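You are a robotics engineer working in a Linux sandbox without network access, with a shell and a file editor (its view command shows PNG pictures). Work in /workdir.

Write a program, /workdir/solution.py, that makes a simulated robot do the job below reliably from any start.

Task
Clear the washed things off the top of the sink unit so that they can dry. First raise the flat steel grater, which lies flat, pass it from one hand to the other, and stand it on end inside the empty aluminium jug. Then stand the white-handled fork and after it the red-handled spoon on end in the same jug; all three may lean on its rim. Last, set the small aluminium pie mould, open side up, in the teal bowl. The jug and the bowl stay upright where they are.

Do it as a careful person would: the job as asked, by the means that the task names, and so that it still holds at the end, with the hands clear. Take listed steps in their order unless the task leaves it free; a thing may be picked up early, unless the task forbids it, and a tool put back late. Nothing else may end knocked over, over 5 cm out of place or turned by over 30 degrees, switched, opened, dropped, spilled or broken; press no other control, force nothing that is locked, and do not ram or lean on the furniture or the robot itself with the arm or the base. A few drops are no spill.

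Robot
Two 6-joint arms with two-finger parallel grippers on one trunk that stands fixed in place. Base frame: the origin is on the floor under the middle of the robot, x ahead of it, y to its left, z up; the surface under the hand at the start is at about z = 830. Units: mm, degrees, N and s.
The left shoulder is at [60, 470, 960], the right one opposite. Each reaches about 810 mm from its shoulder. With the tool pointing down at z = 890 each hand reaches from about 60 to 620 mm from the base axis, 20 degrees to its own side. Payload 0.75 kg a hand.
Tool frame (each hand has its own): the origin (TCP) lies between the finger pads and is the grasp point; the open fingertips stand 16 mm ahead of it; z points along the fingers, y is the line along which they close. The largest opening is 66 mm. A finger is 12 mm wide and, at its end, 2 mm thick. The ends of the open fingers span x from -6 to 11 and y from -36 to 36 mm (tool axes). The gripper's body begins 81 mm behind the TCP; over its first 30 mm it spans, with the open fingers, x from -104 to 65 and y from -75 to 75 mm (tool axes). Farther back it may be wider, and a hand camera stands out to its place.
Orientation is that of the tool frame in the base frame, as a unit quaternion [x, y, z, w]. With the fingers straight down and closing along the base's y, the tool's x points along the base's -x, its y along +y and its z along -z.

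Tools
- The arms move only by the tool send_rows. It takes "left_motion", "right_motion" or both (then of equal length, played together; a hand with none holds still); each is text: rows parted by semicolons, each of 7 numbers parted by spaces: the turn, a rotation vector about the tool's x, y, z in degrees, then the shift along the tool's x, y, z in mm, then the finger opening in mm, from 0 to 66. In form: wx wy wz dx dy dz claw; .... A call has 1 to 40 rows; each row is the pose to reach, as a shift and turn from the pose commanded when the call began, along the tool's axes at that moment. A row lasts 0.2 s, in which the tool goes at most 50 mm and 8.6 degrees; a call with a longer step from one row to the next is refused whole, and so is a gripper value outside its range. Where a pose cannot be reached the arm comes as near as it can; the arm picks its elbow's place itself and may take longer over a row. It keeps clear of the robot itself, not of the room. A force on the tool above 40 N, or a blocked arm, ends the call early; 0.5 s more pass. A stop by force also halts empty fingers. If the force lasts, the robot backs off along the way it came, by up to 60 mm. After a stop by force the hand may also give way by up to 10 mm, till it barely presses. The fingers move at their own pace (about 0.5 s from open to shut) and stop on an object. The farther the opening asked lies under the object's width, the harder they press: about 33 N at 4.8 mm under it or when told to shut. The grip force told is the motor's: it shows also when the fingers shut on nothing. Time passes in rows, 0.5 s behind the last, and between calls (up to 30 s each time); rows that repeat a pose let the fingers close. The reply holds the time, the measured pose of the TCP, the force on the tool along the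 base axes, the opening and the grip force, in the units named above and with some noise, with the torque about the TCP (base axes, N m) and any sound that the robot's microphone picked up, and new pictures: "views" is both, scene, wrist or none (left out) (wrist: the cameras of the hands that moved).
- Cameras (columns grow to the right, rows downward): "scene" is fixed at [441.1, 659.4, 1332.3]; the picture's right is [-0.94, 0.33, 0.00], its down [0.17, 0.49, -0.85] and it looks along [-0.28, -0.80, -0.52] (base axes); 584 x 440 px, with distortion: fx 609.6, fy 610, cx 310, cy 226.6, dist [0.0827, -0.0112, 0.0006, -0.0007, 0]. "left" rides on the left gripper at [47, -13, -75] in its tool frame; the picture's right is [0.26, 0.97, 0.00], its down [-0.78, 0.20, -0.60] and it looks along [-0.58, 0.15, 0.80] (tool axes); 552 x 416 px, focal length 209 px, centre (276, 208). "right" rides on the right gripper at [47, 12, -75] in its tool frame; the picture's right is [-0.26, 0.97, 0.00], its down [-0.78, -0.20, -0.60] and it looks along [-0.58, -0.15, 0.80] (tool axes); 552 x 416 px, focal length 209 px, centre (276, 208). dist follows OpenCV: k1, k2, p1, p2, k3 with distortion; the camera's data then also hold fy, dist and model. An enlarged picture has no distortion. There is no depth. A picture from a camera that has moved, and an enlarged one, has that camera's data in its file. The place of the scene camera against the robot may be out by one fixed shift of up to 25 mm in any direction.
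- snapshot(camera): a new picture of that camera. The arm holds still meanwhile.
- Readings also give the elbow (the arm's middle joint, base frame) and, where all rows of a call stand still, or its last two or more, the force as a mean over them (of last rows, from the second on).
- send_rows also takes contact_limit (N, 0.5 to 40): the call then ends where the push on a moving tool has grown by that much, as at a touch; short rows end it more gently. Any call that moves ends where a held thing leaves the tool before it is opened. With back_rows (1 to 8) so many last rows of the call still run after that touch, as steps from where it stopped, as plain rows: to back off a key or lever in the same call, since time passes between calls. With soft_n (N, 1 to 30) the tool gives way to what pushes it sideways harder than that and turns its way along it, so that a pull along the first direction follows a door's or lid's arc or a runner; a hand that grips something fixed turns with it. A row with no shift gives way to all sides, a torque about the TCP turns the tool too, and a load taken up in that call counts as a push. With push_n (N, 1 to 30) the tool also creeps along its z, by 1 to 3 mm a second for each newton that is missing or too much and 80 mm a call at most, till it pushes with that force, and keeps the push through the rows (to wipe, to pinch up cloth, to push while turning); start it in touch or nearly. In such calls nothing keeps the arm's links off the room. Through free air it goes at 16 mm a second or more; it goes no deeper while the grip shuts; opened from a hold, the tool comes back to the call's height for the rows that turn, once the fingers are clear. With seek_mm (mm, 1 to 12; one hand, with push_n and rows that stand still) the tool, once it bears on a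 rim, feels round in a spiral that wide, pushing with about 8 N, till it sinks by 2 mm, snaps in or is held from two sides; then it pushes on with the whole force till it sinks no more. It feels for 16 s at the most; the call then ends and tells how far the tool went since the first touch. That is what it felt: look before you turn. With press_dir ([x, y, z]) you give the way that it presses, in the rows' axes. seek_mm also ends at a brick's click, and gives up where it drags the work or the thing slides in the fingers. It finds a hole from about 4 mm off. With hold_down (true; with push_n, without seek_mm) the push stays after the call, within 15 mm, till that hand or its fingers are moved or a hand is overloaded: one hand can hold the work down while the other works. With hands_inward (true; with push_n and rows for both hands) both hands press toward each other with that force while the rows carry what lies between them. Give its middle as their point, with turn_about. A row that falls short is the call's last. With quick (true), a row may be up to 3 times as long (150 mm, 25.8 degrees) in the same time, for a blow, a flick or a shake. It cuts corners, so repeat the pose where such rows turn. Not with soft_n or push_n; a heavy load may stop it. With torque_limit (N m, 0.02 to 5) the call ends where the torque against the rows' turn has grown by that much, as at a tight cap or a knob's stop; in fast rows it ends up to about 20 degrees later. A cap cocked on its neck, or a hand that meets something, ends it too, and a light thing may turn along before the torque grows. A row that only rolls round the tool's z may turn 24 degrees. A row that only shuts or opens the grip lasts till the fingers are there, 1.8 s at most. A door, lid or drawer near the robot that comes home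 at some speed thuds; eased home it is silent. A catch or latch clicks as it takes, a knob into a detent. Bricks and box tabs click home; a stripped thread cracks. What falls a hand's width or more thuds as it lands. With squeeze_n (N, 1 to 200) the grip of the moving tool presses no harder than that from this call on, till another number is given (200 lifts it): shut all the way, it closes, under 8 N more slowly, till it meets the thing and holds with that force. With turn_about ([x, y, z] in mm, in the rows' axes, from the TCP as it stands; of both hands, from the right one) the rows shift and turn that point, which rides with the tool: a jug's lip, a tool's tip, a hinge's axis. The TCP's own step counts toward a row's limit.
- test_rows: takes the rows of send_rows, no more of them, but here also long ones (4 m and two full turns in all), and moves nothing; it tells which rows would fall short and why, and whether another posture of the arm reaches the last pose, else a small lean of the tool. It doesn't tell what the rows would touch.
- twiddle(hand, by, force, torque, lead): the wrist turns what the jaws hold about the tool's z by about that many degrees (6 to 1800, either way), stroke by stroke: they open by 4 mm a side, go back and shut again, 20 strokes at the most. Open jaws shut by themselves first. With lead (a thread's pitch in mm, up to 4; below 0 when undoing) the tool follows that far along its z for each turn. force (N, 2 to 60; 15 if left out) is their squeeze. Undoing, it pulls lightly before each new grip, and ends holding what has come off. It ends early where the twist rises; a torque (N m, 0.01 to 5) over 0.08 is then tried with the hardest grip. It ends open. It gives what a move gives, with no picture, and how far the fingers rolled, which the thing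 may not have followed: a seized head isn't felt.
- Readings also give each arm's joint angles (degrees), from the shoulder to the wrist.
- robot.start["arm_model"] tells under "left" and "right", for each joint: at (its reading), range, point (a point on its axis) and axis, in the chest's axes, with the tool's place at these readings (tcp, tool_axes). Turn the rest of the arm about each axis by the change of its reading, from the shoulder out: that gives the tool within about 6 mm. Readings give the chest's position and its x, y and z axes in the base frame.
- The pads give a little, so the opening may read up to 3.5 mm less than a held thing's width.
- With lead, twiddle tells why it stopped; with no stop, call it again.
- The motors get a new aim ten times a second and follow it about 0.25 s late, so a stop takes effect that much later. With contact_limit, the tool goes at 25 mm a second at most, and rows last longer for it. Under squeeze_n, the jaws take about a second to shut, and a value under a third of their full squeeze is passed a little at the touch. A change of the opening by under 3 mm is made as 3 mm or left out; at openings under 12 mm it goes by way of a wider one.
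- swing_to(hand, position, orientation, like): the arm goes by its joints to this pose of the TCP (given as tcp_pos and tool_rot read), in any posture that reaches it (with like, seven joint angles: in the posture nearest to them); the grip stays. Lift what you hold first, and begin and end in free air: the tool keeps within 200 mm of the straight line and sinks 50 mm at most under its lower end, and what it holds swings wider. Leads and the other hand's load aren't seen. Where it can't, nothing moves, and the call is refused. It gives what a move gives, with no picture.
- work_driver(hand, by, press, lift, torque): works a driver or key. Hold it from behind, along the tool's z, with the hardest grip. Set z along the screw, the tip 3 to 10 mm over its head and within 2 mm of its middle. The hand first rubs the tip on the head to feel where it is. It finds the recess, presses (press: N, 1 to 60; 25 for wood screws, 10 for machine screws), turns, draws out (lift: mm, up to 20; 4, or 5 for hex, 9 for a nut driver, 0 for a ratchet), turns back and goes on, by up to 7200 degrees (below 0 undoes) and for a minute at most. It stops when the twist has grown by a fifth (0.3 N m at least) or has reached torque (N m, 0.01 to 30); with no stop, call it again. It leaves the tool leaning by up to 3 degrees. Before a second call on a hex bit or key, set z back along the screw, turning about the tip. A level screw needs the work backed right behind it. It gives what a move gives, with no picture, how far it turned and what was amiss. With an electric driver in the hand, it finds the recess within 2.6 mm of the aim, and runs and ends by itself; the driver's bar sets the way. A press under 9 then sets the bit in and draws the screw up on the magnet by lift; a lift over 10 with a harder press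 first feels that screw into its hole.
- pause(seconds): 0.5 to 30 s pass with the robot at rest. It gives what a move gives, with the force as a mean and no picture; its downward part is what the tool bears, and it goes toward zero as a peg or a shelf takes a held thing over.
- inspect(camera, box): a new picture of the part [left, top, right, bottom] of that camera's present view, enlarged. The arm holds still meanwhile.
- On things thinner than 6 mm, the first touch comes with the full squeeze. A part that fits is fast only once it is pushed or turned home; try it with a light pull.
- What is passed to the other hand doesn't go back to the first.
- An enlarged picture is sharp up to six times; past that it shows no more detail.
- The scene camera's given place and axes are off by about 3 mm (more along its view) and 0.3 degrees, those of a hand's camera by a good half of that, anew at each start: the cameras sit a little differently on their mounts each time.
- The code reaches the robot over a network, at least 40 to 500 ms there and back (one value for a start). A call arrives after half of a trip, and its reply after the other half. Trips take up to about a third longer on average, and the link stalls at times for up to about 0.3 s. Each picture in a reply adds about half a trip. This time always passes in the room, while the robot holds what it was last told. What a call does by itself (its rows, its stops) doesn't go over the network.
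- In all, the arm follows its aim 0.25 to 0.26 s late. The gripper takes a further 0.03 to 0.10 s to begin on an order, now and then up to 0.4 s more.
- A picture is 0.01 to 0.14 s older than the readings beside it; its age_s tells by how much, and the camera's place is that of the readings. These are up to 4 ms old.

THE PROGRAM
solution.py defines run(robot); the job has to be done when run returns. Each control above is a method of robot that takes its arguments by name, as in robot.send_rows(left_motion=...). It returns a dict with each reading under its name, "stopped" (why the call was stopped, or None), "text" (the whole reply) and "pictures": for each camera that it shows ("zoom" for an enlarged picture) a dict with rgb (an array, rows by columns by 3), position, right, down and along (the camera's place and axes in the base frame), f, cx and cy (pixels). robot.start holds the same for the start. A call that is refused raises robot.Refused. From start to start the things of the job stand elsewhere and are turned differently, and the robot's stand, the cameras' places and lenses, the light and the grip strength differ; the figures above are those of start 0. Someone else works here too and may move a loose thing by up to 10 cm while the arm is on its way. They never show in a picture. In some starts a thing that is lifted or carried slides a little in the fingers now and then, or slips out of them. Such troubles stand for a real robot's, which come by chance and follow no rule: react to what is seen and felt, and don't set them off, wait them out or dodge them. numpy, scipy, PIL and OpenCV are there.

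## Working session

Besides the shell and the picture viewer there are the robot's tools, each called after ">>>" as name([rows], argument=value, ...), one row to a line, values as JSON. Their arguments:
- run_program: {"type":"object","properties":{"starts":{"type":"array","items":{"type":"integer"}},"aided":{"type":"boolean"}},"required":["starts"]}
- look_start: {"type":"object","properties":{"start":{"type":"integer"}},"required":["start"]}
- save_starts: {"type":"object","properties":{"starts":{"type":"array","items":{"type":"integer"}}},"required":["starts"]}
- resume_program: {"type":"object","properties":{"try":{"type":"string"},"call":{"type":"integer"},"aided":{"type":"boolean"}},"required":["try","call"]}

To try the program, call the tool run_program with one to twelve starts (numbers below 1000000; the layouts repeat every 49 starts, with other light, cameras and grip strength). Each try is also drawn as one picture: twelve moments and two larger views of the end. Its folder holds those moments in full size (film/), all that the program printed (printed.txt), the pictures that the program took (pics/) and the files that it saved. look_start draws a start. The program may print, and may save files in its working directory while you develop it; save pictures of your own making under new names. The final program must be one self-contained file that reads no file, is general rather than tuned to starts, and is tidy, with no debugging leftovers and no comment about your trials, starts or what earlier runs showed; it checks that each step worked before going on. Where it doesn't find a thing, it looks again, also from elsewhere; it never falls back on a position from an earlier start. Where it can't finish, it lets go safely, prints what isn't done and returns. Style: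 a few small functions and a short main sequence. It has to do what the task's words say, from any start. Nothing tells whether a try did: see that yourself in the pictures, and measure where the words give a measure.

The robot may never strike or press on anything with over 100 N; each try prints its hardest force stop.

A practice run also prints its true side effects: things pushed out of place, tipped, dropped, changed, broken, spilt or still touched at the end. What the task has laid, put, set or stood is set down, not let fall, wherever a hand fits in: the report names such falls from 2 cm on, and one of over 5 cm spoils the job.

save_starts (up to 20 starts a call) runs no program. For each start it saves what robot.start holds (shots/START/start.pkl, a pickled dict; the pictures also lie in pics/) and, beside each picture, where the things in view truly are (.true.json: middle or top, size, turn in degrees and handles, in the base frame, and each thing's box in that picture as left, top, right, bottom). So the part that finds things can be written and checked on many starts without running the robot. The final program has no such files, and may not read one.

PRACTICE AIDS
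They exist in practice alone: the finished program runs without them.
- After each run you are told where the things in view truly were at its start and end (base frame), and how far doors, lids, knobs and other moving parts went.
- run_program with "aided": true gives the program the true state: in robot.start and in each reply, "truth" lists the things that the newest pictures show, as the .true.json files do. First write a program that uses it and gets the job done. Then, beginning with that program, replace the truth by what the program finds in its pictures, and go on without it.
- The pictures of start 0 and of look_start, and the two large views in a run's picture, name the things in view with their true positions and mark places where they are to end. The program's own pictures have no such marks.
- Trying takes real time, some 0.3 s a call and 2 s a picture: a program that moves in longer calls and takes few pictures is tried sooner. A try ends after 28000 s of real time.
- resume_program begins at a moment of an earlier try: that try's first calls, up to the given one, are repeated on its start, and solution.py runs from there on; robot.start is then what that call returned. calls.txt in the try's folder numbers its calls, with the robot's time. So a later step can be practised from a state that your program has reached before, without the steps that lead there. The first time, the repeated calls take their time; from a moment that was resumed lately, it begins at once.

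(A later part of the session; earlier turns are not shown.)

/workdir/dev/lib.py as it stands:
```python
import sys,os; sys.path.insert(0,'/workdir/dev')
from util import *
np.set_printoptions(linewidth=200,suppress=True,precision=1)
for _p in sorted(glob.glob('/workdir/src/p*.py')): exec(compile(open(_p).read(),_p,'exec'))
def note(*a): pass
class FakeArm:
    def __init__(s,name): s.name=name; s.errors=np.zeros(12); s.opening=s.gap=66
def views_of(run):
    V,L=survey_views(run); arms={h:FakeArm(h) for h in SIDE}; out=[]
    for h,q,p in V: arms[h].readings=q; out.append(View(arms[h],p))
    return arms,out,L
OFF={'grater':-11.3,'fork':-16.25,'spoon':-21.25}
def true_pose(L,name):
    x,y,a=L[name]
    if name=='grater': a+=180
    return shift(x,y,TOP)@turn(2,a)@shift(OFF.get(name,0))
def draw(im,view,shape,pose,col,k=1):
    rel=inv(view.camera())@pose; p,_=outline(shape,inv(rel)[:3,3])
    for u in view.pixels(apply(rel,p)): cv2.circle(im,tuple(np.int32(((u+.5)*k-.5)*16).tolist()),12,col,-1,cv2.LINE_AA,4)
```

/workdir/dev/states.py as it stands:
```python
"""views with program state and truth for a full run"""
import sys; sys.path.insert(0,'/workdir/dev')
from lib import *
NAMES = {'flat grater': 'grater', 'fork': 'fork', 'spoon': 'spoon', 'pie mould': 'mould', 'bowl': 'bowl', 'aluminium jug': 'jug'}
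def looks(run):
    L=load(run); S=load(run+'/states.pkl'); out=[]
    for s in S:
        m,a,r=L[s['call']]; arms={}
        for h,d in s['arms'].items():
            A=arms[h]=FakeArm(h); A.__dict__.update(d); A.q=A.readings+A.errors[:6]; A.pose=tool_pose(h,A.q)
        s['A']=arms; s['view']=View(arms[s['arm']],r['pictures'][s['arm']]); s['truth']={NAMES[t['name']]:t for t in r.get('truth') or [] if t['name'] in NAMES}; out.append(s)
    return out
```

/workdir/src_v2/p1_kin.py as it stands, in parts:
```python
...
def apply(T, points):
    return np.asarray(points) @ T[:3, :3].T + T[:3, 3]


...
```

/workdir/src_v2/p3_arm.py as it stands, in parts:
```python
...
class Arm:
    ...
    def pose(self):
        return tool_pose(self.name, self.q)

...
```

View /workdir/v/m.png

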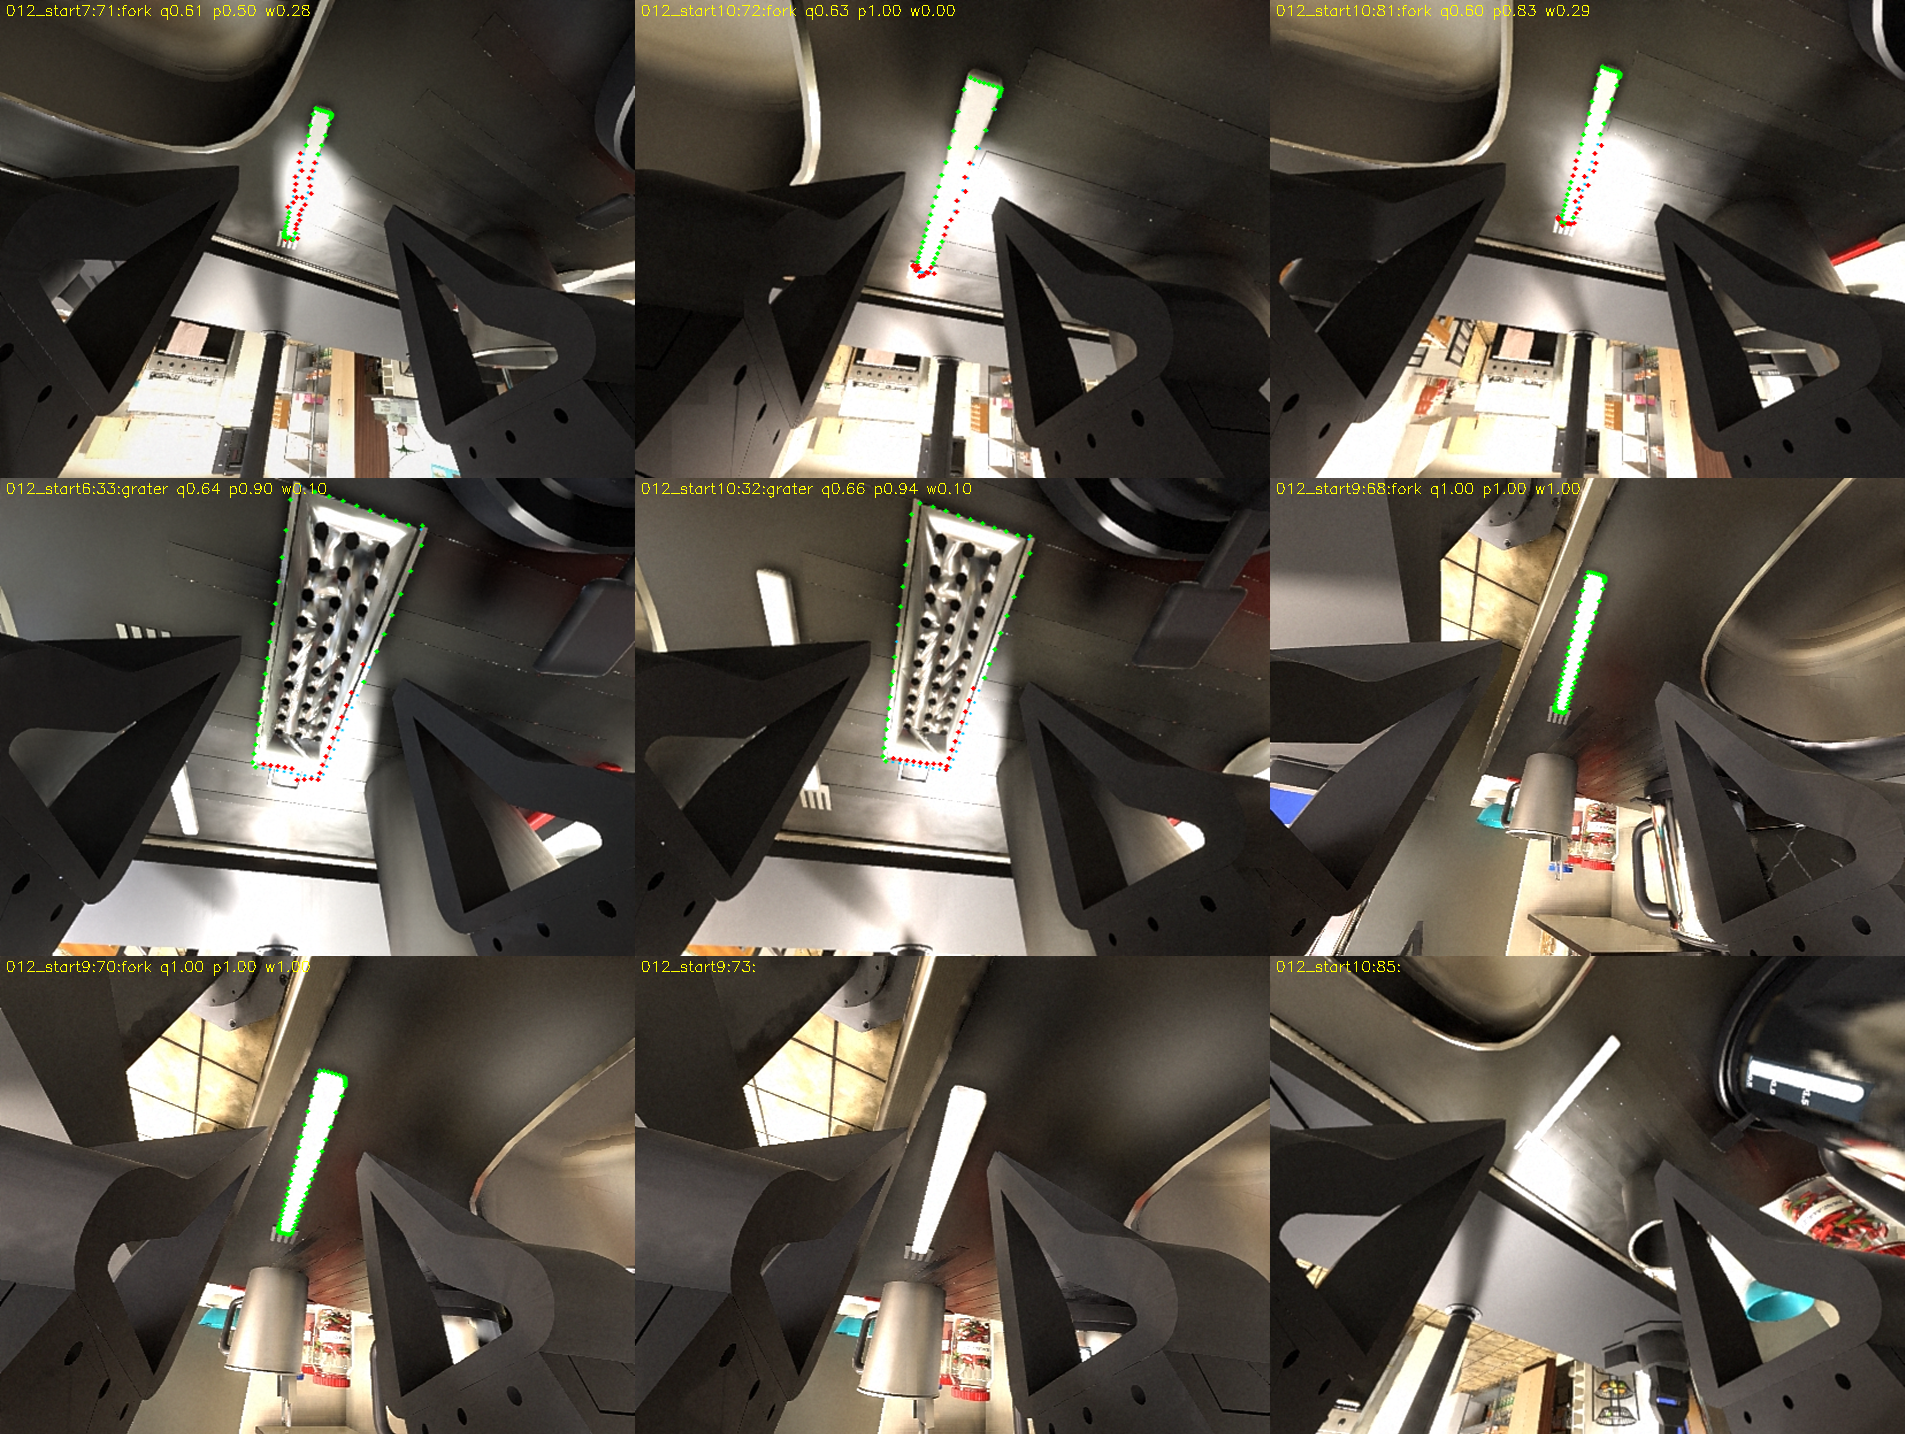

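```bash
cd /workdir; cat > dev/t_slip.py <<'E'
import sys; sys.path.insert(0,'/workdir/dev')
from states import *
from scipy.spatial.transform import Rotation as R
MID={'grater':(11.3,5),'fork':(16.25,3.5),'spoon':(21.25,3.5),'mould':(0,11.5)}
for run in sys.argv[1:]:
    out=[]
    for s in looks(run):
        for h,A in s['A'].items():
            if A.held and A.held in s['truth']:
                t=s['truth'][A.held]; P=A.pose@A.hold; c=apply(P,[MID[A.held][0],0,MID[A.held][1]])
                e=P[:3,:3].T@(np.array(t['centre'])-c)
                tilt=np.degrees(np.arccos(abs(P[2,0]))) if A.held=='grater' else np.degrees(np.arccos(P[2,2]))
                out.append(f"{A.held[0]}{h[0]}{s['call']}:{e.round().astype(int).tolist()} {t['tilt']-tilt:+.0f}°".replace(' ',''))
    print(run[-11:],' '.join(out))
E
python3 dev/t_slip.py runs/011_start? runs/012_start*
```

```text
/011_start0 gl37:[-5,2,-2]-1° gl40:[1,7,1]+0° gl43:[-1,8,2]-1° gr50:[-2,6,2]+0° gr56:[0,0,5]+0° gr57:[0,0,5]+0° gr60:[0,1,5]+0° fl76:[-13,2,0]+0° fl80:[-3,-2,-8]-1° fl81:[-3,-2,-8]-1° fl84:[-4,-1,-8]+0° sr100:[5,-2,-2]-1° sr104:[-1,7,-1]-1° sr105:[0,7,-1]-1° sr108:[-1,7,-2]+0° mr125:[-1,-1,1]-0° mr128:[-13,5,0]+1° mr131:[-13,5,1]+1°
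/011_start1 gl37:[3,1,-2]-0° gl40:[0,-1,-2]-1° gl42:[1,-3,-3]-1° gr49:[2,-3,-4]-1° gr55:[2,1,-4]-0° gr56:[2,1,-4]-0° gr59:[3,1,-5]-0° fl75:[0,2,-2]-0° fl80:[0,3,1]-0° fl81:[0,3,1]-0° fl84:[0,3,2]+0° sr100:[0,0,-5]-0° sr106:[-3,-1,-5]+0° sr107:[-3,-1,-5]+0° sr110:[-2,-1,-4]+0° mr127:[-1,-1,1]-0° mr130:[1,-1,-1]-0° mr133:[1,-1,0]+1°
/011_start2 gl37:[-7,4,0]-0° gl40:[-11,1,-6]+4° gl43:[-13,0,-7]+3° gr50:[-14,2,-6]+3° gr55:[-13,3,-4]-3° gr56:[-13,3,-4]-3° gr59:[-14,4,-8]-1° fl75:[-1,-4,1]+1° fl80:[-2,2,0]-1° fl81:[-2,2,0]-1° fl84:[-2,3,0]-0° sr100:[-8,-3,0]+0° sr107:[-9,1,1]+0° sr108:[-9,1,1]+0° sr111:[-8,3,2]+0° mr130:[-1,-3,2]+1° mr133:[1,-4,1]+1° mr136:[0,-4,0]+1°
/011_start3 gl37:[2,5,-4]-0° gl40:[-2,-1,-7]-0° gl42:[-4,-2,-7]-1° gr49:[-6,-2,-8]-1° gr56:[-5,2,-3]-5° gr57:[-5,2,-3]-5° gr60:[-6,2,-4]-5°
012_start10 gl37:[-5,5,0]+0° gl40:[0,5,-6]+2° gl42:[0,4,-5]+2° gr49:[-1,5,-4]+2° gr56:[-1,4,3]-2° gr57:[0,4,2]-2° gr60:[-1,4,1]-2°
/012_start3 gl37:[2,4,-5]-1° gl40:[-2,0,-8]-1° gl42:[-4,-1,-8]-1° gr49:[-4,-3,-8]-1° gr56:[-5,2,-7]+0° gr57:[-5,2,-7]+0° gr60:[-5,2,-8]+1° fl76:[-3,3,-3]+0° fl78:[21,17,-83]-32° fl79:[21,17,-83]-32° fl93:[-5,4,-4]-0° fl97:[-2,2,-3]+0° fl98:[-2,2,-3]+0° fl101:[-5,3,-2]-0° sr117:[-2,-2,0]-1° sr122:[-7,-1,-2]+4° sr123:[-7,-1,-2]+4° sr126:[-3,-1,-3]+4° mr141:[-2,-2,1]-1° mr144:[-3,-2,0]+0° mr147:[-3,-2,1]-0°
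/012_start4 gl38:[3,1,-4]+0° gl41:[-3,-3,-3]+0° gl44:[-4,-3,-3]+0° gr51:[-3,-5,-4]+0° gr56:[-2,-1,-8]+0° gr57:[-2,-1,-8]+0° gr60:[-3,-1,-6]+0° fl76:[5,0,-5]-0° fl80:[4,3,0]-1° fl81:[4,3,0]-1° fl84:[3,4,1]-0° sr100:[-13,0,-44]-7° sr101:[-13,0,-44]-7° sr115:[-5,0,-2]-0° sr120:[-6,-4,-10]+5° sr121:[-6,-4,-10]+5° sr124:[-5,-2,-8]+5°
/012_start5 gl37:[5,-3,-1]-0° gl40:[-1,-5,1]-0° gl42:[-1,-6,1]-0° gr49:[1,-4,2]-0° gr57:[-1,-2,-3]+0° gr58:[-1,-2,-3]+0° gr61:[0,-5,-3]+0° fl77:[-8,3,-4]-0° fl82:[-2,1,0]-0° fl83:[-2,1,0]-0° fl86:[-2,-1,1]-0° sr103:[0,-5,-2]-4° sr108:[0,-2,-3]+0° sr109:[0,-2,-3]+0° sr112:[-3,-4,-3]-1° mr129:[13,3,3]+2° mr132:[15,-6,2]+3°
/012_start6 gl46:[7,6,-2]+0° gl49:[1,-5,-10]+7° gl51:[2,-5,-9]+7° gr58:[3,-7,-8]+6° gr65:[1,4,-13]-4° gr66:[1,4,-13]-4° gr69:[2,4,-14]-3° fl86:[-5,-5,0]-0° fl91:[0,7,2]+2° fl92:[0,7,2]+2° fl95:[-3,7,-12]+14° sr110:[6,3,-3]-5°
/012_start7 gl38:[3,9,-1]+0° gl41:[2,-2,-9]+0° gl43:[0,-2,-8]+0° gr50:[-1,-3,-7]+0° gr57:[-2,6,-6]-1° gr58:[-2,6,-6]-1° gr61:[-2,6,-7]-1°
/012_start8 gl37:[-2,-1,0]+1° gl40:[-3,0,1]-1° gl43:[-4,-1,0]+0° gr50:[-3,0,1]+1° gr55:[-2,-3,1]-0° gr56:[-2,-3,1]-0° gr59:[-4,-1,0]+0° fl75:[-2,-1,-2]+1° fl80:[1,0,0]-0° fl81:[1,0,0]-0° fl84:[-1,0,0]+0° sr101:[-2,-2,-5]-6° sr105:[1,0,-6]+1° sr106:[1,0,-6]-0° sr109:[-1,0,-5]+0° mr126:[3,-2,1]+2° mr130:[-4,2,1]+2° mr133:[-4,1,1]+2°
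/012_start9 gl36:[-2,-1,-2]-0° gl39:[-10,-7,0]-1° gl41:[-9,-7,1]-1° gr48:[-10,-7,0]-1° gr55:[-11,-2,-9]-0° gr56:[-11,-2,-9]-0° gr59:[-11,-3,-11]+1°
```

```bash
cd /workdir; ls; wc -l src/*.py dev/*.py; cat dev/build.sh
```

```text
__pycache__
dev
mont.py
pics
runs
shots
solution.py
src
src_v1
src_v2
start0
tools_list.py
v
   94 src/p1_kin.py
  245 src/p2_see.py
   91 src/p3_arm.py
  219 src/p4_plan.py
  239 src/p5_task.py
   40 dev/base.py
    9 dev/calls.py
   73 dev/design.py
   18 dev/e1.py
   19 dev/e2.py
   20 dev/e3.py
   13 dev/e4.py
   23 dev/fitm.py
   18 dev/fric.py
   25 dev/fric2.py
   53 dev/kin.py
   13 dev/layouts.py
   19 dev/lib.py
   15 dev/meas.py
   31 dev/mock.py
   17 dev/mock2.py
   49 dev/rec.py
  122 dev/sfm.py
   21 dev/show.py
   12 dev/states.py
   20 dev/t_map.py
   19 dev/t_mould.py
   43 dev/t_plan.py
   17 dev/t_rel.py
   14 dev/t_slip.py
   13 dev/t_survey.py
   20 dev/t_why.py
   30 dev/truecal.py
   46 dev/truecam.py
   29 dev/util.py
   10 dev/watchdog.py
 1759 total
#!/bin/bash
cd /workdir
if [ "$1" = final ]; then cat src/p*.py | grep -v '#dev$' > solution.py
else (cat src/p*.py $1; sed "s/WATCHDOG/${2:-1200}/" dev/rec.py) > solution.py; fi
python3 -m py_compile solution.py && wc -l solution.py
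```

```bash
cd /workdir; cat src/p1_kin.py src/p2_see.py
```

```text
"""Stands the grater, the fork and the spoon in the jug and sets the pie mould in the bowl.

The hand cameras first survey the top. As the things' shapes are known, the same pictures tell
how far each joint's reading is off, so all later poses are true ones. Units: mm and degrees.
"""
import itertools
from dataclasses import dataclass

import cv2
import numpy as np
from scipy import fft, ndimage
from scipy.optimize import least_squares
from scipy.spatial.distance import cdist
from scipy.spatial.transform import Rotation

# ---------------------------------------------------------------- geometry and kinematics

X, Y, Z = np.eye(3)
TOP = 830.0                                   # height of the sink unit's top
SIDE = {'left': 1, 'right': -1}
UPPER_ARM, FOREARM, HAND, KINK = 305.9, 300.0, 199.8, 11.3
JOINT_LOW = np.array([-20, -70, 22, -160, 14, -168])    # joint ranges, less a safe margin
JOINT_HIGH = np.array([110, 64, 160, 160, 119, 168])
DOWN = np.diag([-1.0, 1, -1, 1])              # the tool pointing down, closing along y


class Trouble(Exception):
    """A step could not be done as planned."""


def shift(x=0.0, y=0.0, z=0.0):
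    return np.array([[1, 0, 0, x], [0, 1, 0, y], [0, 0, 1, z], [0, 0, 0, 1.0]])


def turn(axis, degrees):
    """A turn about axis 0, 1 or 2 (x, y or z)."""
    c, s = np.cos(np.radians(degrees)), np.sin(np.radians(degrees))
    i, j = (axis + 1) % 3, (axis + 2) % 3
    T = np.eye(4)
    T[i, i], T[i, j], T[j, i], T[j, j] = c, -s, s, c
    return T


def pose_of(twist):
    """The pose given by a rotation vector and a shift."""
    T = shift(*twist[3:])
    T[:3, :3] = Rotation.from_rotvec(twist[:3], degrees=True).as_matrix()
    return T


def twist_of(T):
    return np.r_[Rotation.from_matrix(T[:3, :3]).as_rotvec(degrees=True), T[:3, 3]]


def apply(T, points):
    return np.asarray(points) @ T[:3, :3].T + T[:3, 3]


inv, norm = np.linalg.inv, np.linalg.norm


def forearm_pose(hand, q):
    """The frame at the wrist's centre whose x runs along the forearm."""
    s = SIDE[hand]
    return (shift(60, 470 * s, 960) @ turn(2, -s * q[0]) @ turn(1, q[1] + KINK) @ shift(z=UPPER_ARM)
            @ turn(1, q[2] - 90 - KINK) @ shift(x=FOREARM))


def tool_pose(hand, q):
    s = SIDE[hand]
    return (forearm_pose(hand, q) @ turn(0, -s * q[3]) @ turn(1, q[4]) @ turn(0, -s * q[5])
            @ turn(1, 90) @ shift(z=HAND))


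def joints_for(hand, T):
    """The joint angles that put the tool at T, or None where that is out of easy reach."""
    s = SIDE[hand]
    v = T[:3, 3] - HAND * T[:3, 2] - [60, 470 * s, 960]
    d = norm(v)
    if not 100 < d < UPPER_ARM + FOREARM - 1:
        return None
    heading, rise = np.degrees([np.arctan2(v[1], v[0]), np.arcsin(v[2] / d)])
    lift, droop = np.degrees(np.arccos([(UPPER_ARM**2 + d * d - FOREARM**2) / (2 * UPPER_ARM * d),
                                        (FOREARM**2 + d * d - UPPER_ARM**2) / (2 * FOREARM * d)]))
    shoulder = 90 - rise - lift - KINK
    M = turn(1, rise - droop) @ turn(2, -heading) @ T @ turn(1, -90)
    roll, pitch, spin = np.degrees([np.arctan2(M[1, 0], -M[2, 0]), np.arccos(np.clip(M[0, 0], -1, 1)),
                                    np.arctan2(M[0, 1], M[0, 2])])
    return np.array([-s * heading, shoulder, droop - rise + 90 - shoulder, -s * roll, pitch, -s * spin])


def joint_margin(q):
    """How many degrees the joints stay inside their ranges."""
    return -99.0 if q is None else min((q - JOINT_LOW).min(), (JOINT_HIGH - q).min())


# ---------------------------------------------------------------- the things' shapes
# A shape is a list of edge samples: a point and the normals of the two faces that meet there.
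# A sample lies on the outline where its first face looks at the camera and the second away.

def box(length, width, height, x=0.0, z=0.0):
    half, samples = np.array([length, width, height]) / 2, []
    for a, b in itertools.permutations(np.r_[np.eye(3), -np.eye(3)], 2):
        along = np.cross(a, b)
        count = int(6 + abs(along) @ half / 6) if along.any() else 0
        samples += [[(a + b + along * ((2 * i + 1) / count - 1)) * half + [x, 0, z + half[2]], a, b]
                    for i in range(count)]
    return np.array(samples)


def ring(length, width, z, x=0.0, outward=1, taper=9.0):
    c, s = np.cos(np.arange(36) * np.pi / 18), np.sin(np.arange(36) * np.pi / 18)
    points = np.c_[x + c * length / 2, s * width / 2, z + 0 * c]
    normals = np.c_[c * width, s * length, 0 * c] / np.hypot(c * width, s * length)[:, None]
    return np.stack([points, np.tile(Z, (36, 1)), outward * normals - taper * Z], 1)


def corner(side):
    """The near left corner of a flat square."""
    return np.array([[side / 2 * out + t * np.cross(Z, out), Z, out - 9 * Z]
                     for out in (-X, Y) for t in np.linspace(-side / 2, side / 2, 18)])


CUES = {'bright': lambda r, g, b: np.log(r + g + b + 0.2),
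        'any': lambda r, g, b: 2 * np.log(r + g + b + 0.6),
        'white': lambda r, g, b: np.minimum(r, b),
        'red': lambda r, g, b: 1.5 * np.maximum(r - np.maximum(g, b), 0),
        'teal': lambda r, g, b: 2 * np.maximum(np.minimum(g, b) - r, 0)}


@dataclass(eq=False)
class Thing:
    name: str
    cue: str                    # in which the body stands out
    body: np.ndarray
    tail: np.ndarray = None     # a head, loop or handle on the x side, which tells how the thing is turned
    ends: tuple = None          # of a long thing, along its x
    width: float = 0            # at which it is gripped
    pose: np.ndarray = None     # its origin is under the middle of its body
    lost: bool = False          # it is no longer at that pose


def make_things():
    return [Thing('board', 'white', corner(140)),
            Thing('jug', 'bright', np.r_[ring(97, 97, 114), ring(86, 86, 114, outward=-1)],
                  np.r_[box(28, 10, 10, x=68, z=92), box(10, 10, 60, x=78, z=40)]),
            Thing('bowl', 'teal', ring(127, 127, 51, taper=0.6)),
            Thing('grater', 'bright', box(140, 48, 10), box(21, 24, 2, x=83, z=4), (-72, 93), 48),
            Thing('fork', 'white', box(153, 12, 7), box(35, 25, 2, x=91, z=2), (-76, 109), 12),
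            Thing('spoon', 'red', box(129, 12, 7), ring(52, 38, 6, x=90), (-64, 116), 12),
            Thing('mould', 'any', ring(60, 60, 23, taper=0.8), width=58)]


# ---------------------------------------------------------------- seeing

FINGERS = np.array([[[0, 158, 280, 148, 188, 416, 0, 416], [281, 153, 552, 245, 552, 416, 298, 416]],       # their outlines in
                    [[0, 137, 224, 133, 76, 416, 0, 416], [331, 163, 552, 245, 552, 416, 374, 416]]])       # the left picture
AREA = np.array([[215, -600], [570, 300]])      # the part of the top on which things may lie
ERRORS = np.array([1, 1, 1, 2.5, 2.5, 2.5, 0.2, 0.2, 0.2, 1.5, 1.5, 2.5])       # usual sizes of an arm's errors
ROUGH, LEVEL = np.array([2, 2, 10, 10, 10, 8]), np.array([0.3, 0.3, 10, 10, 10, 1])     # freedoms of a fit


class View:
    """A picture from an arm's camera."""

    def __init__(self, arm, picture):
        self.arm, self.readings, self.rgb = arm, arm.readings, picture['rgb']
        self.focal, self.centre = picture['f'], np.array([picture['cx'], picture['cy']])
        told = shift(*picture['position'])
        told[:3, :3] = np.c_[picture['right'], picture['down'], picture['along']]
        self.mount = inv(tool_pose(arm.name, self.readings)) @ told
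        fingers = np.int32(FINGERS[0] + (FINGERS[1] - FINGERS[0]) * (arm.gap - 11) / 55).reshape(2, 4, 2)
        free = cv2.fillPoly(np.ones(self.rgb.shape[:2], 'f4'), fingers, 0)[:, ::SIDE[arm.name]]
        self.free = cv2.erode(free, np.ones((5, 5)))
        self.cues = {}

    def camera(self, errors=None):
        errors = self.arm.errors if errors is None else errors
        return tool_pose(self.arm.name, self.readings + errors[:6]) @ self.mount @ pose_of(errors[6:])

    def cue(self, name):
        if name not in self.cues:
            colours = cv2.GaussianBlur(self.rgb.astype('f4') / 255, (0, 0), 0.7)
            self.cues[name] = CUES[name](*np.moveaxis(colours, 2, 0))
        return self.cues[name]

    def pixels(self, points):
        """Where points given in the camera's axes show in the picture."""
        return self.centre + self.focal * points[..., :2] / np.maximum(points[..., 2:], 1)


def sample(image, pixels):
    return ndimage.map_coordinates(image, [pixels[..., 1], pixels[..., 0]], order=1)


def outline(shape, eye):
    """The points and tangents of the samples that make the outline as seen from eye."""
    facing = np.einsum('ikj,ij->ik', shape[:, 1:], eye - shape[:, 0]) > 0
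    shape = shape[facing[:, 0] & ~facing[:, 1]]
    tangents = np.cross(shape[:, 1], shape[:, 2])
    return shape[:, 0], tangents / norm(tangents, axis=1)[:, None]


class Sighting:
    """The edges that a view shows within reach mm of a thing's outline at a pose, as rays from the camera."""

    def __init__(self, view, thing, pose, reach, tail=False):
        self.view, self.thing, self.pose = view, thing, pose
        relative = inv(view.camera()) @ pose
        self.points, self.tangents = outline(thing.tail if tail else thing.body, inv(relative)[:3, 3])
        seen = apply(relative, self.points)
        at = view.pixels(seen)
        along = view.pixels(apply(relative, self.points + self.tangents)) - at
        across = (along[:, ::-1] * [-1, 1] / (norm(along, axis=1)[:, None] + 1e-9))[:, None]
        step = np.maximum(reach * view.focal / np.maximum(seen[:, 2], 20), 1.5)[:, None, None] / 8
        lines = at[:, None] + step * np.arange(-8, 9)[:, None] * across
        cue, half = view.cue('bright' if tail else thing.cue), np.maximum(1, step) * across
        drop = (sample(cue, lines - half) - sample(cue, lines + half)) * np.cos(np.arange(-8, 9) / 9)
        drop = abs(drop) if tail or thing.cue == 'any' else drop
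        best = 1 + np.argmax(drop[:, 1:-1], 1)
        before, self.contrast, after = (drop[np.arange(len(drop)), best + k] for k in (-1, 0, 1))
        nudge = np.clip((after - before) / (2 * (2 * self.contrast - before - after) + 1e-9), -1, 1)
        found = at + ((best - 8 + nudge)[:, None, None] * step * across)[:, 0]
        self.rays = np.c_[(found - view.centre) / view.focal, np.ones(len(found))]
        self.shown = sample(view.free, lines).min(1) > 0.9
        self.good = self.shown & (self.contrast > 0.07) & (abs(nudge) < 1)

    def misses(self, relative):
        """By how much, in units of their noise, the good rays miss the edges at this pose to the camera."""
        normals = np.cross(self.tangents[self.good] @ relative[:3, :3].T, self.rays[self.good])
        distances = np.sum(apply(relative, self.points[self.good]) * normals, 1) / norm(normals, axis=1)
        return distances / (0.4 + norm(relative[:3, 3]) / 500)

    def fit(self, freedom):
        """Moves the pose onto the edges, each part of its twist by about its freedom, and rates the result."""
        relative = inv(self.view.camera()) @ self.pose
        best = least_squares(lambda v: np.r_[self.misses(relative @ pose_of(v * freedom)), v], np.zeros(6),
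                             loss='cauchy', xtol=1e-3, ftol=1e-3, max_nfev=20)
        self.pose = self.pose @ pose_of(best.x * freedom)
        self.good[self.good] = abs(best.fun[:-6]) < 2
        weights = np.maximum(self.tangents @ np.c_[X, -X, Y, -Y], 0) ** 2
        sides = (self.good @ weights + 1e-3) / (weights.sum(0) + 1e-3)
        self.quality = self.good.sum() / max(self.shown.sum(), len(self.good) / 2, 1)
        self.whole, self.pinned = sides.min(), min(sides[:2].max(), sides[2:].max())
        return self


def sight(view, thing, pose, freedom=LEVEL):
    for reach in (7, 4.5, 4):
        sighting = Sighting(view, thing, pose, reach).fit(freedom)
        pose = sighting.pose
    return sighting


def search(views, thing, area=AREA, scales=(1,)):
    """The pose on the top at which the body's outline best suits some views from above."""
    points, tangents = outline(thing.body, 1e4 * Z)
    height, eye, cell = points[:, 2].max() - 3, views[0].camera()[:3, 3], 2.5
    xs, ys = (low - 75 + cell * np.arange(fft.next_fast_len(int((high - low) / cell) + 60)) for low, high in area.T)
    grid = np.stack(np.broadcast_arrays(xs, ys[:, None], TOP + height), -1)
    power = 1 + (thing.cue == 'any')        # a squared slope is blind to which side is the brighter
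    slopes, count = 0, 1.5
    for view in views:
        pixels = view.pixels(apply(inv(view.camera()), grid))
        dy, dx = np.gradient(cv2.GaussianBlur(sample(view.cue(thing.cue), pixels), (0, 0), 0.8))
        free = cv2.erode(sample(view.free, pixels), np.ones((3, 3)))
        slopes, count = slopes + free * ((dx + 1j * dy) / np.sqrt(dx * dx + dy * dy + 0.02)) ** power, count + free
    slopes, found = fft.fft2(slopes / count), []
    for angle, scale in itertools.product(range(0, 180, 4), [1]) if thing.ends else itertools.product([0], scales):
        spin, template = np.exp(1j * np.radians(angle)), np.zeros_like(slopes)
        cells = np.round(points @ [1, 1j, 0] * spin * scale / cell)
        np.add.at(template, (np.int32(cells.imag), np.int32(cells.real)), (tangents @ [1j, -1, 0] * spin) ** power)
        scores = fft.ifft2(slopes * fft.fft2(template).conj()).real[30:-30, 30:-30]
        place = eye + (grid[30:-30, 30:-30].reshape(-1, 3)[scores.argmax()] - eye) / scale
        found.append((scores.max(), shift(*place - height * Z) @ turn(2, angle)))
        search.scores, search.grid = scores, grid[30:-30, 30:-30]   #dev
    return max(found, key=lambda guess: guess[0])[1]


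def level(pose):
    """The nearest pose that lies flat on the top."""
    return shift(*pose[:2, 3], TOP) @ turn(2, np.degrees(np.arctan2(pose[1, 0], pose[0, 0])))


def orient(thing, views):
    """Turns the thing's pose so that its tail lies where the views show edges."""
    def evidence(pose):
        tails = [Sighting(view, thing, pose, 2.5, tail=True) for view in views]
        contrasts = np.concatenate([tail.contrast[tail.shown] for tail in tails])
        return np.mean(np.r_[np.minimum(contrasts, 0.3), [0.15] * 8])

    if thing.tail is not None:
        thing.pose = max((thing.pose @ turn(2, a) for a in range(0, 360, 180 if thing.ends else 6)), key=evidence)


def calibrate(arms, sightings, leniency=3):
    """Finds the arms' errors and the things' places that best explain the sightings; odd ones count little."""
    things, views = list({s.thing: 0 for s in sightings}), list({s.view: 0 for s in sightings})
    flips = [turn(2, 180 * (s.pose[:3, 0] @ s.thing.pose[:3, 0] < 0)) for s in sightings]

    def unpack(v):
        errors = dict(zip(arms, v[:24].reshape(2, 12) * ERRORS))
        return errors, {t: t.pose @ shift(x, y) @ turn(2, a) for t, (x, y, a) in zip(things, v[24:].reshape(-1, 3))}

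    def misses(v):
        errors, poses = unpack(v)
        cameras = {view: inv(view.camera(errors[view.arm])) for view in views}
        parts = [s.misses(cameras[s.view] @ poses[s.thing] @ flip) / 3 for s, flip in zip(sightings, flips)]
        sizes = [part @ part / leniency ** 2 + 1e-9 for part in parts]
        return np.concatenate([v[:24], v[24:] / 20] + [p * np.sqrt(np.log1p(k) / k) for p, k in zip(parts, sizes)])

    start = np.r_[np.ravel([arm.errors / ERRORS for arm in arms]), np.zeros(3 * len(things))]
    errors, poses = unpack(least_squares(misses, start, ftol=1e-3, max_nfev=12).x)
    for arm in arms:
        arm.errors = errors[arm]
    for thing in things:
        thing.pose = poses[thing]


def interpret(arms, things, views):
    """Finds things in the views and calibrates the arms on them."""
    sightings = []
    for thing in things:
        seen = [sight(view, thing, search([view], thing, scales=np.arange(0.88, 1.19, 0.04)), ROUGH) for view in views]
        seen = [s for s in seen if s.quality > 0.65 and s.whole > 0.4]
        agreeing = [[t for t in seen if norm((s.pose - t.pose)[:2, 3]) < 55] for s in seen]
        group = max(agreeing, key=lambda group: sum(s.quality for s in group), default=[])
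        if len(group) > 1:
            thing.pose = level(max(group, key=lambda s: s.quality).pose)
            sightings += group
    for leniency in (30, 8, 3):
        calibrate(arms, sightings, leniency)
    found = [thing for thing in things if thing.pose is not None]
    sightings = [sight(view, thing, thing.pose) for thing in found for view in views]
    sightings = [s for s in sightings if s.quality > 0.7]
    calibrate(arms, sightings)
    for thing in found:
        orient(thing, views)
    return sightings
```

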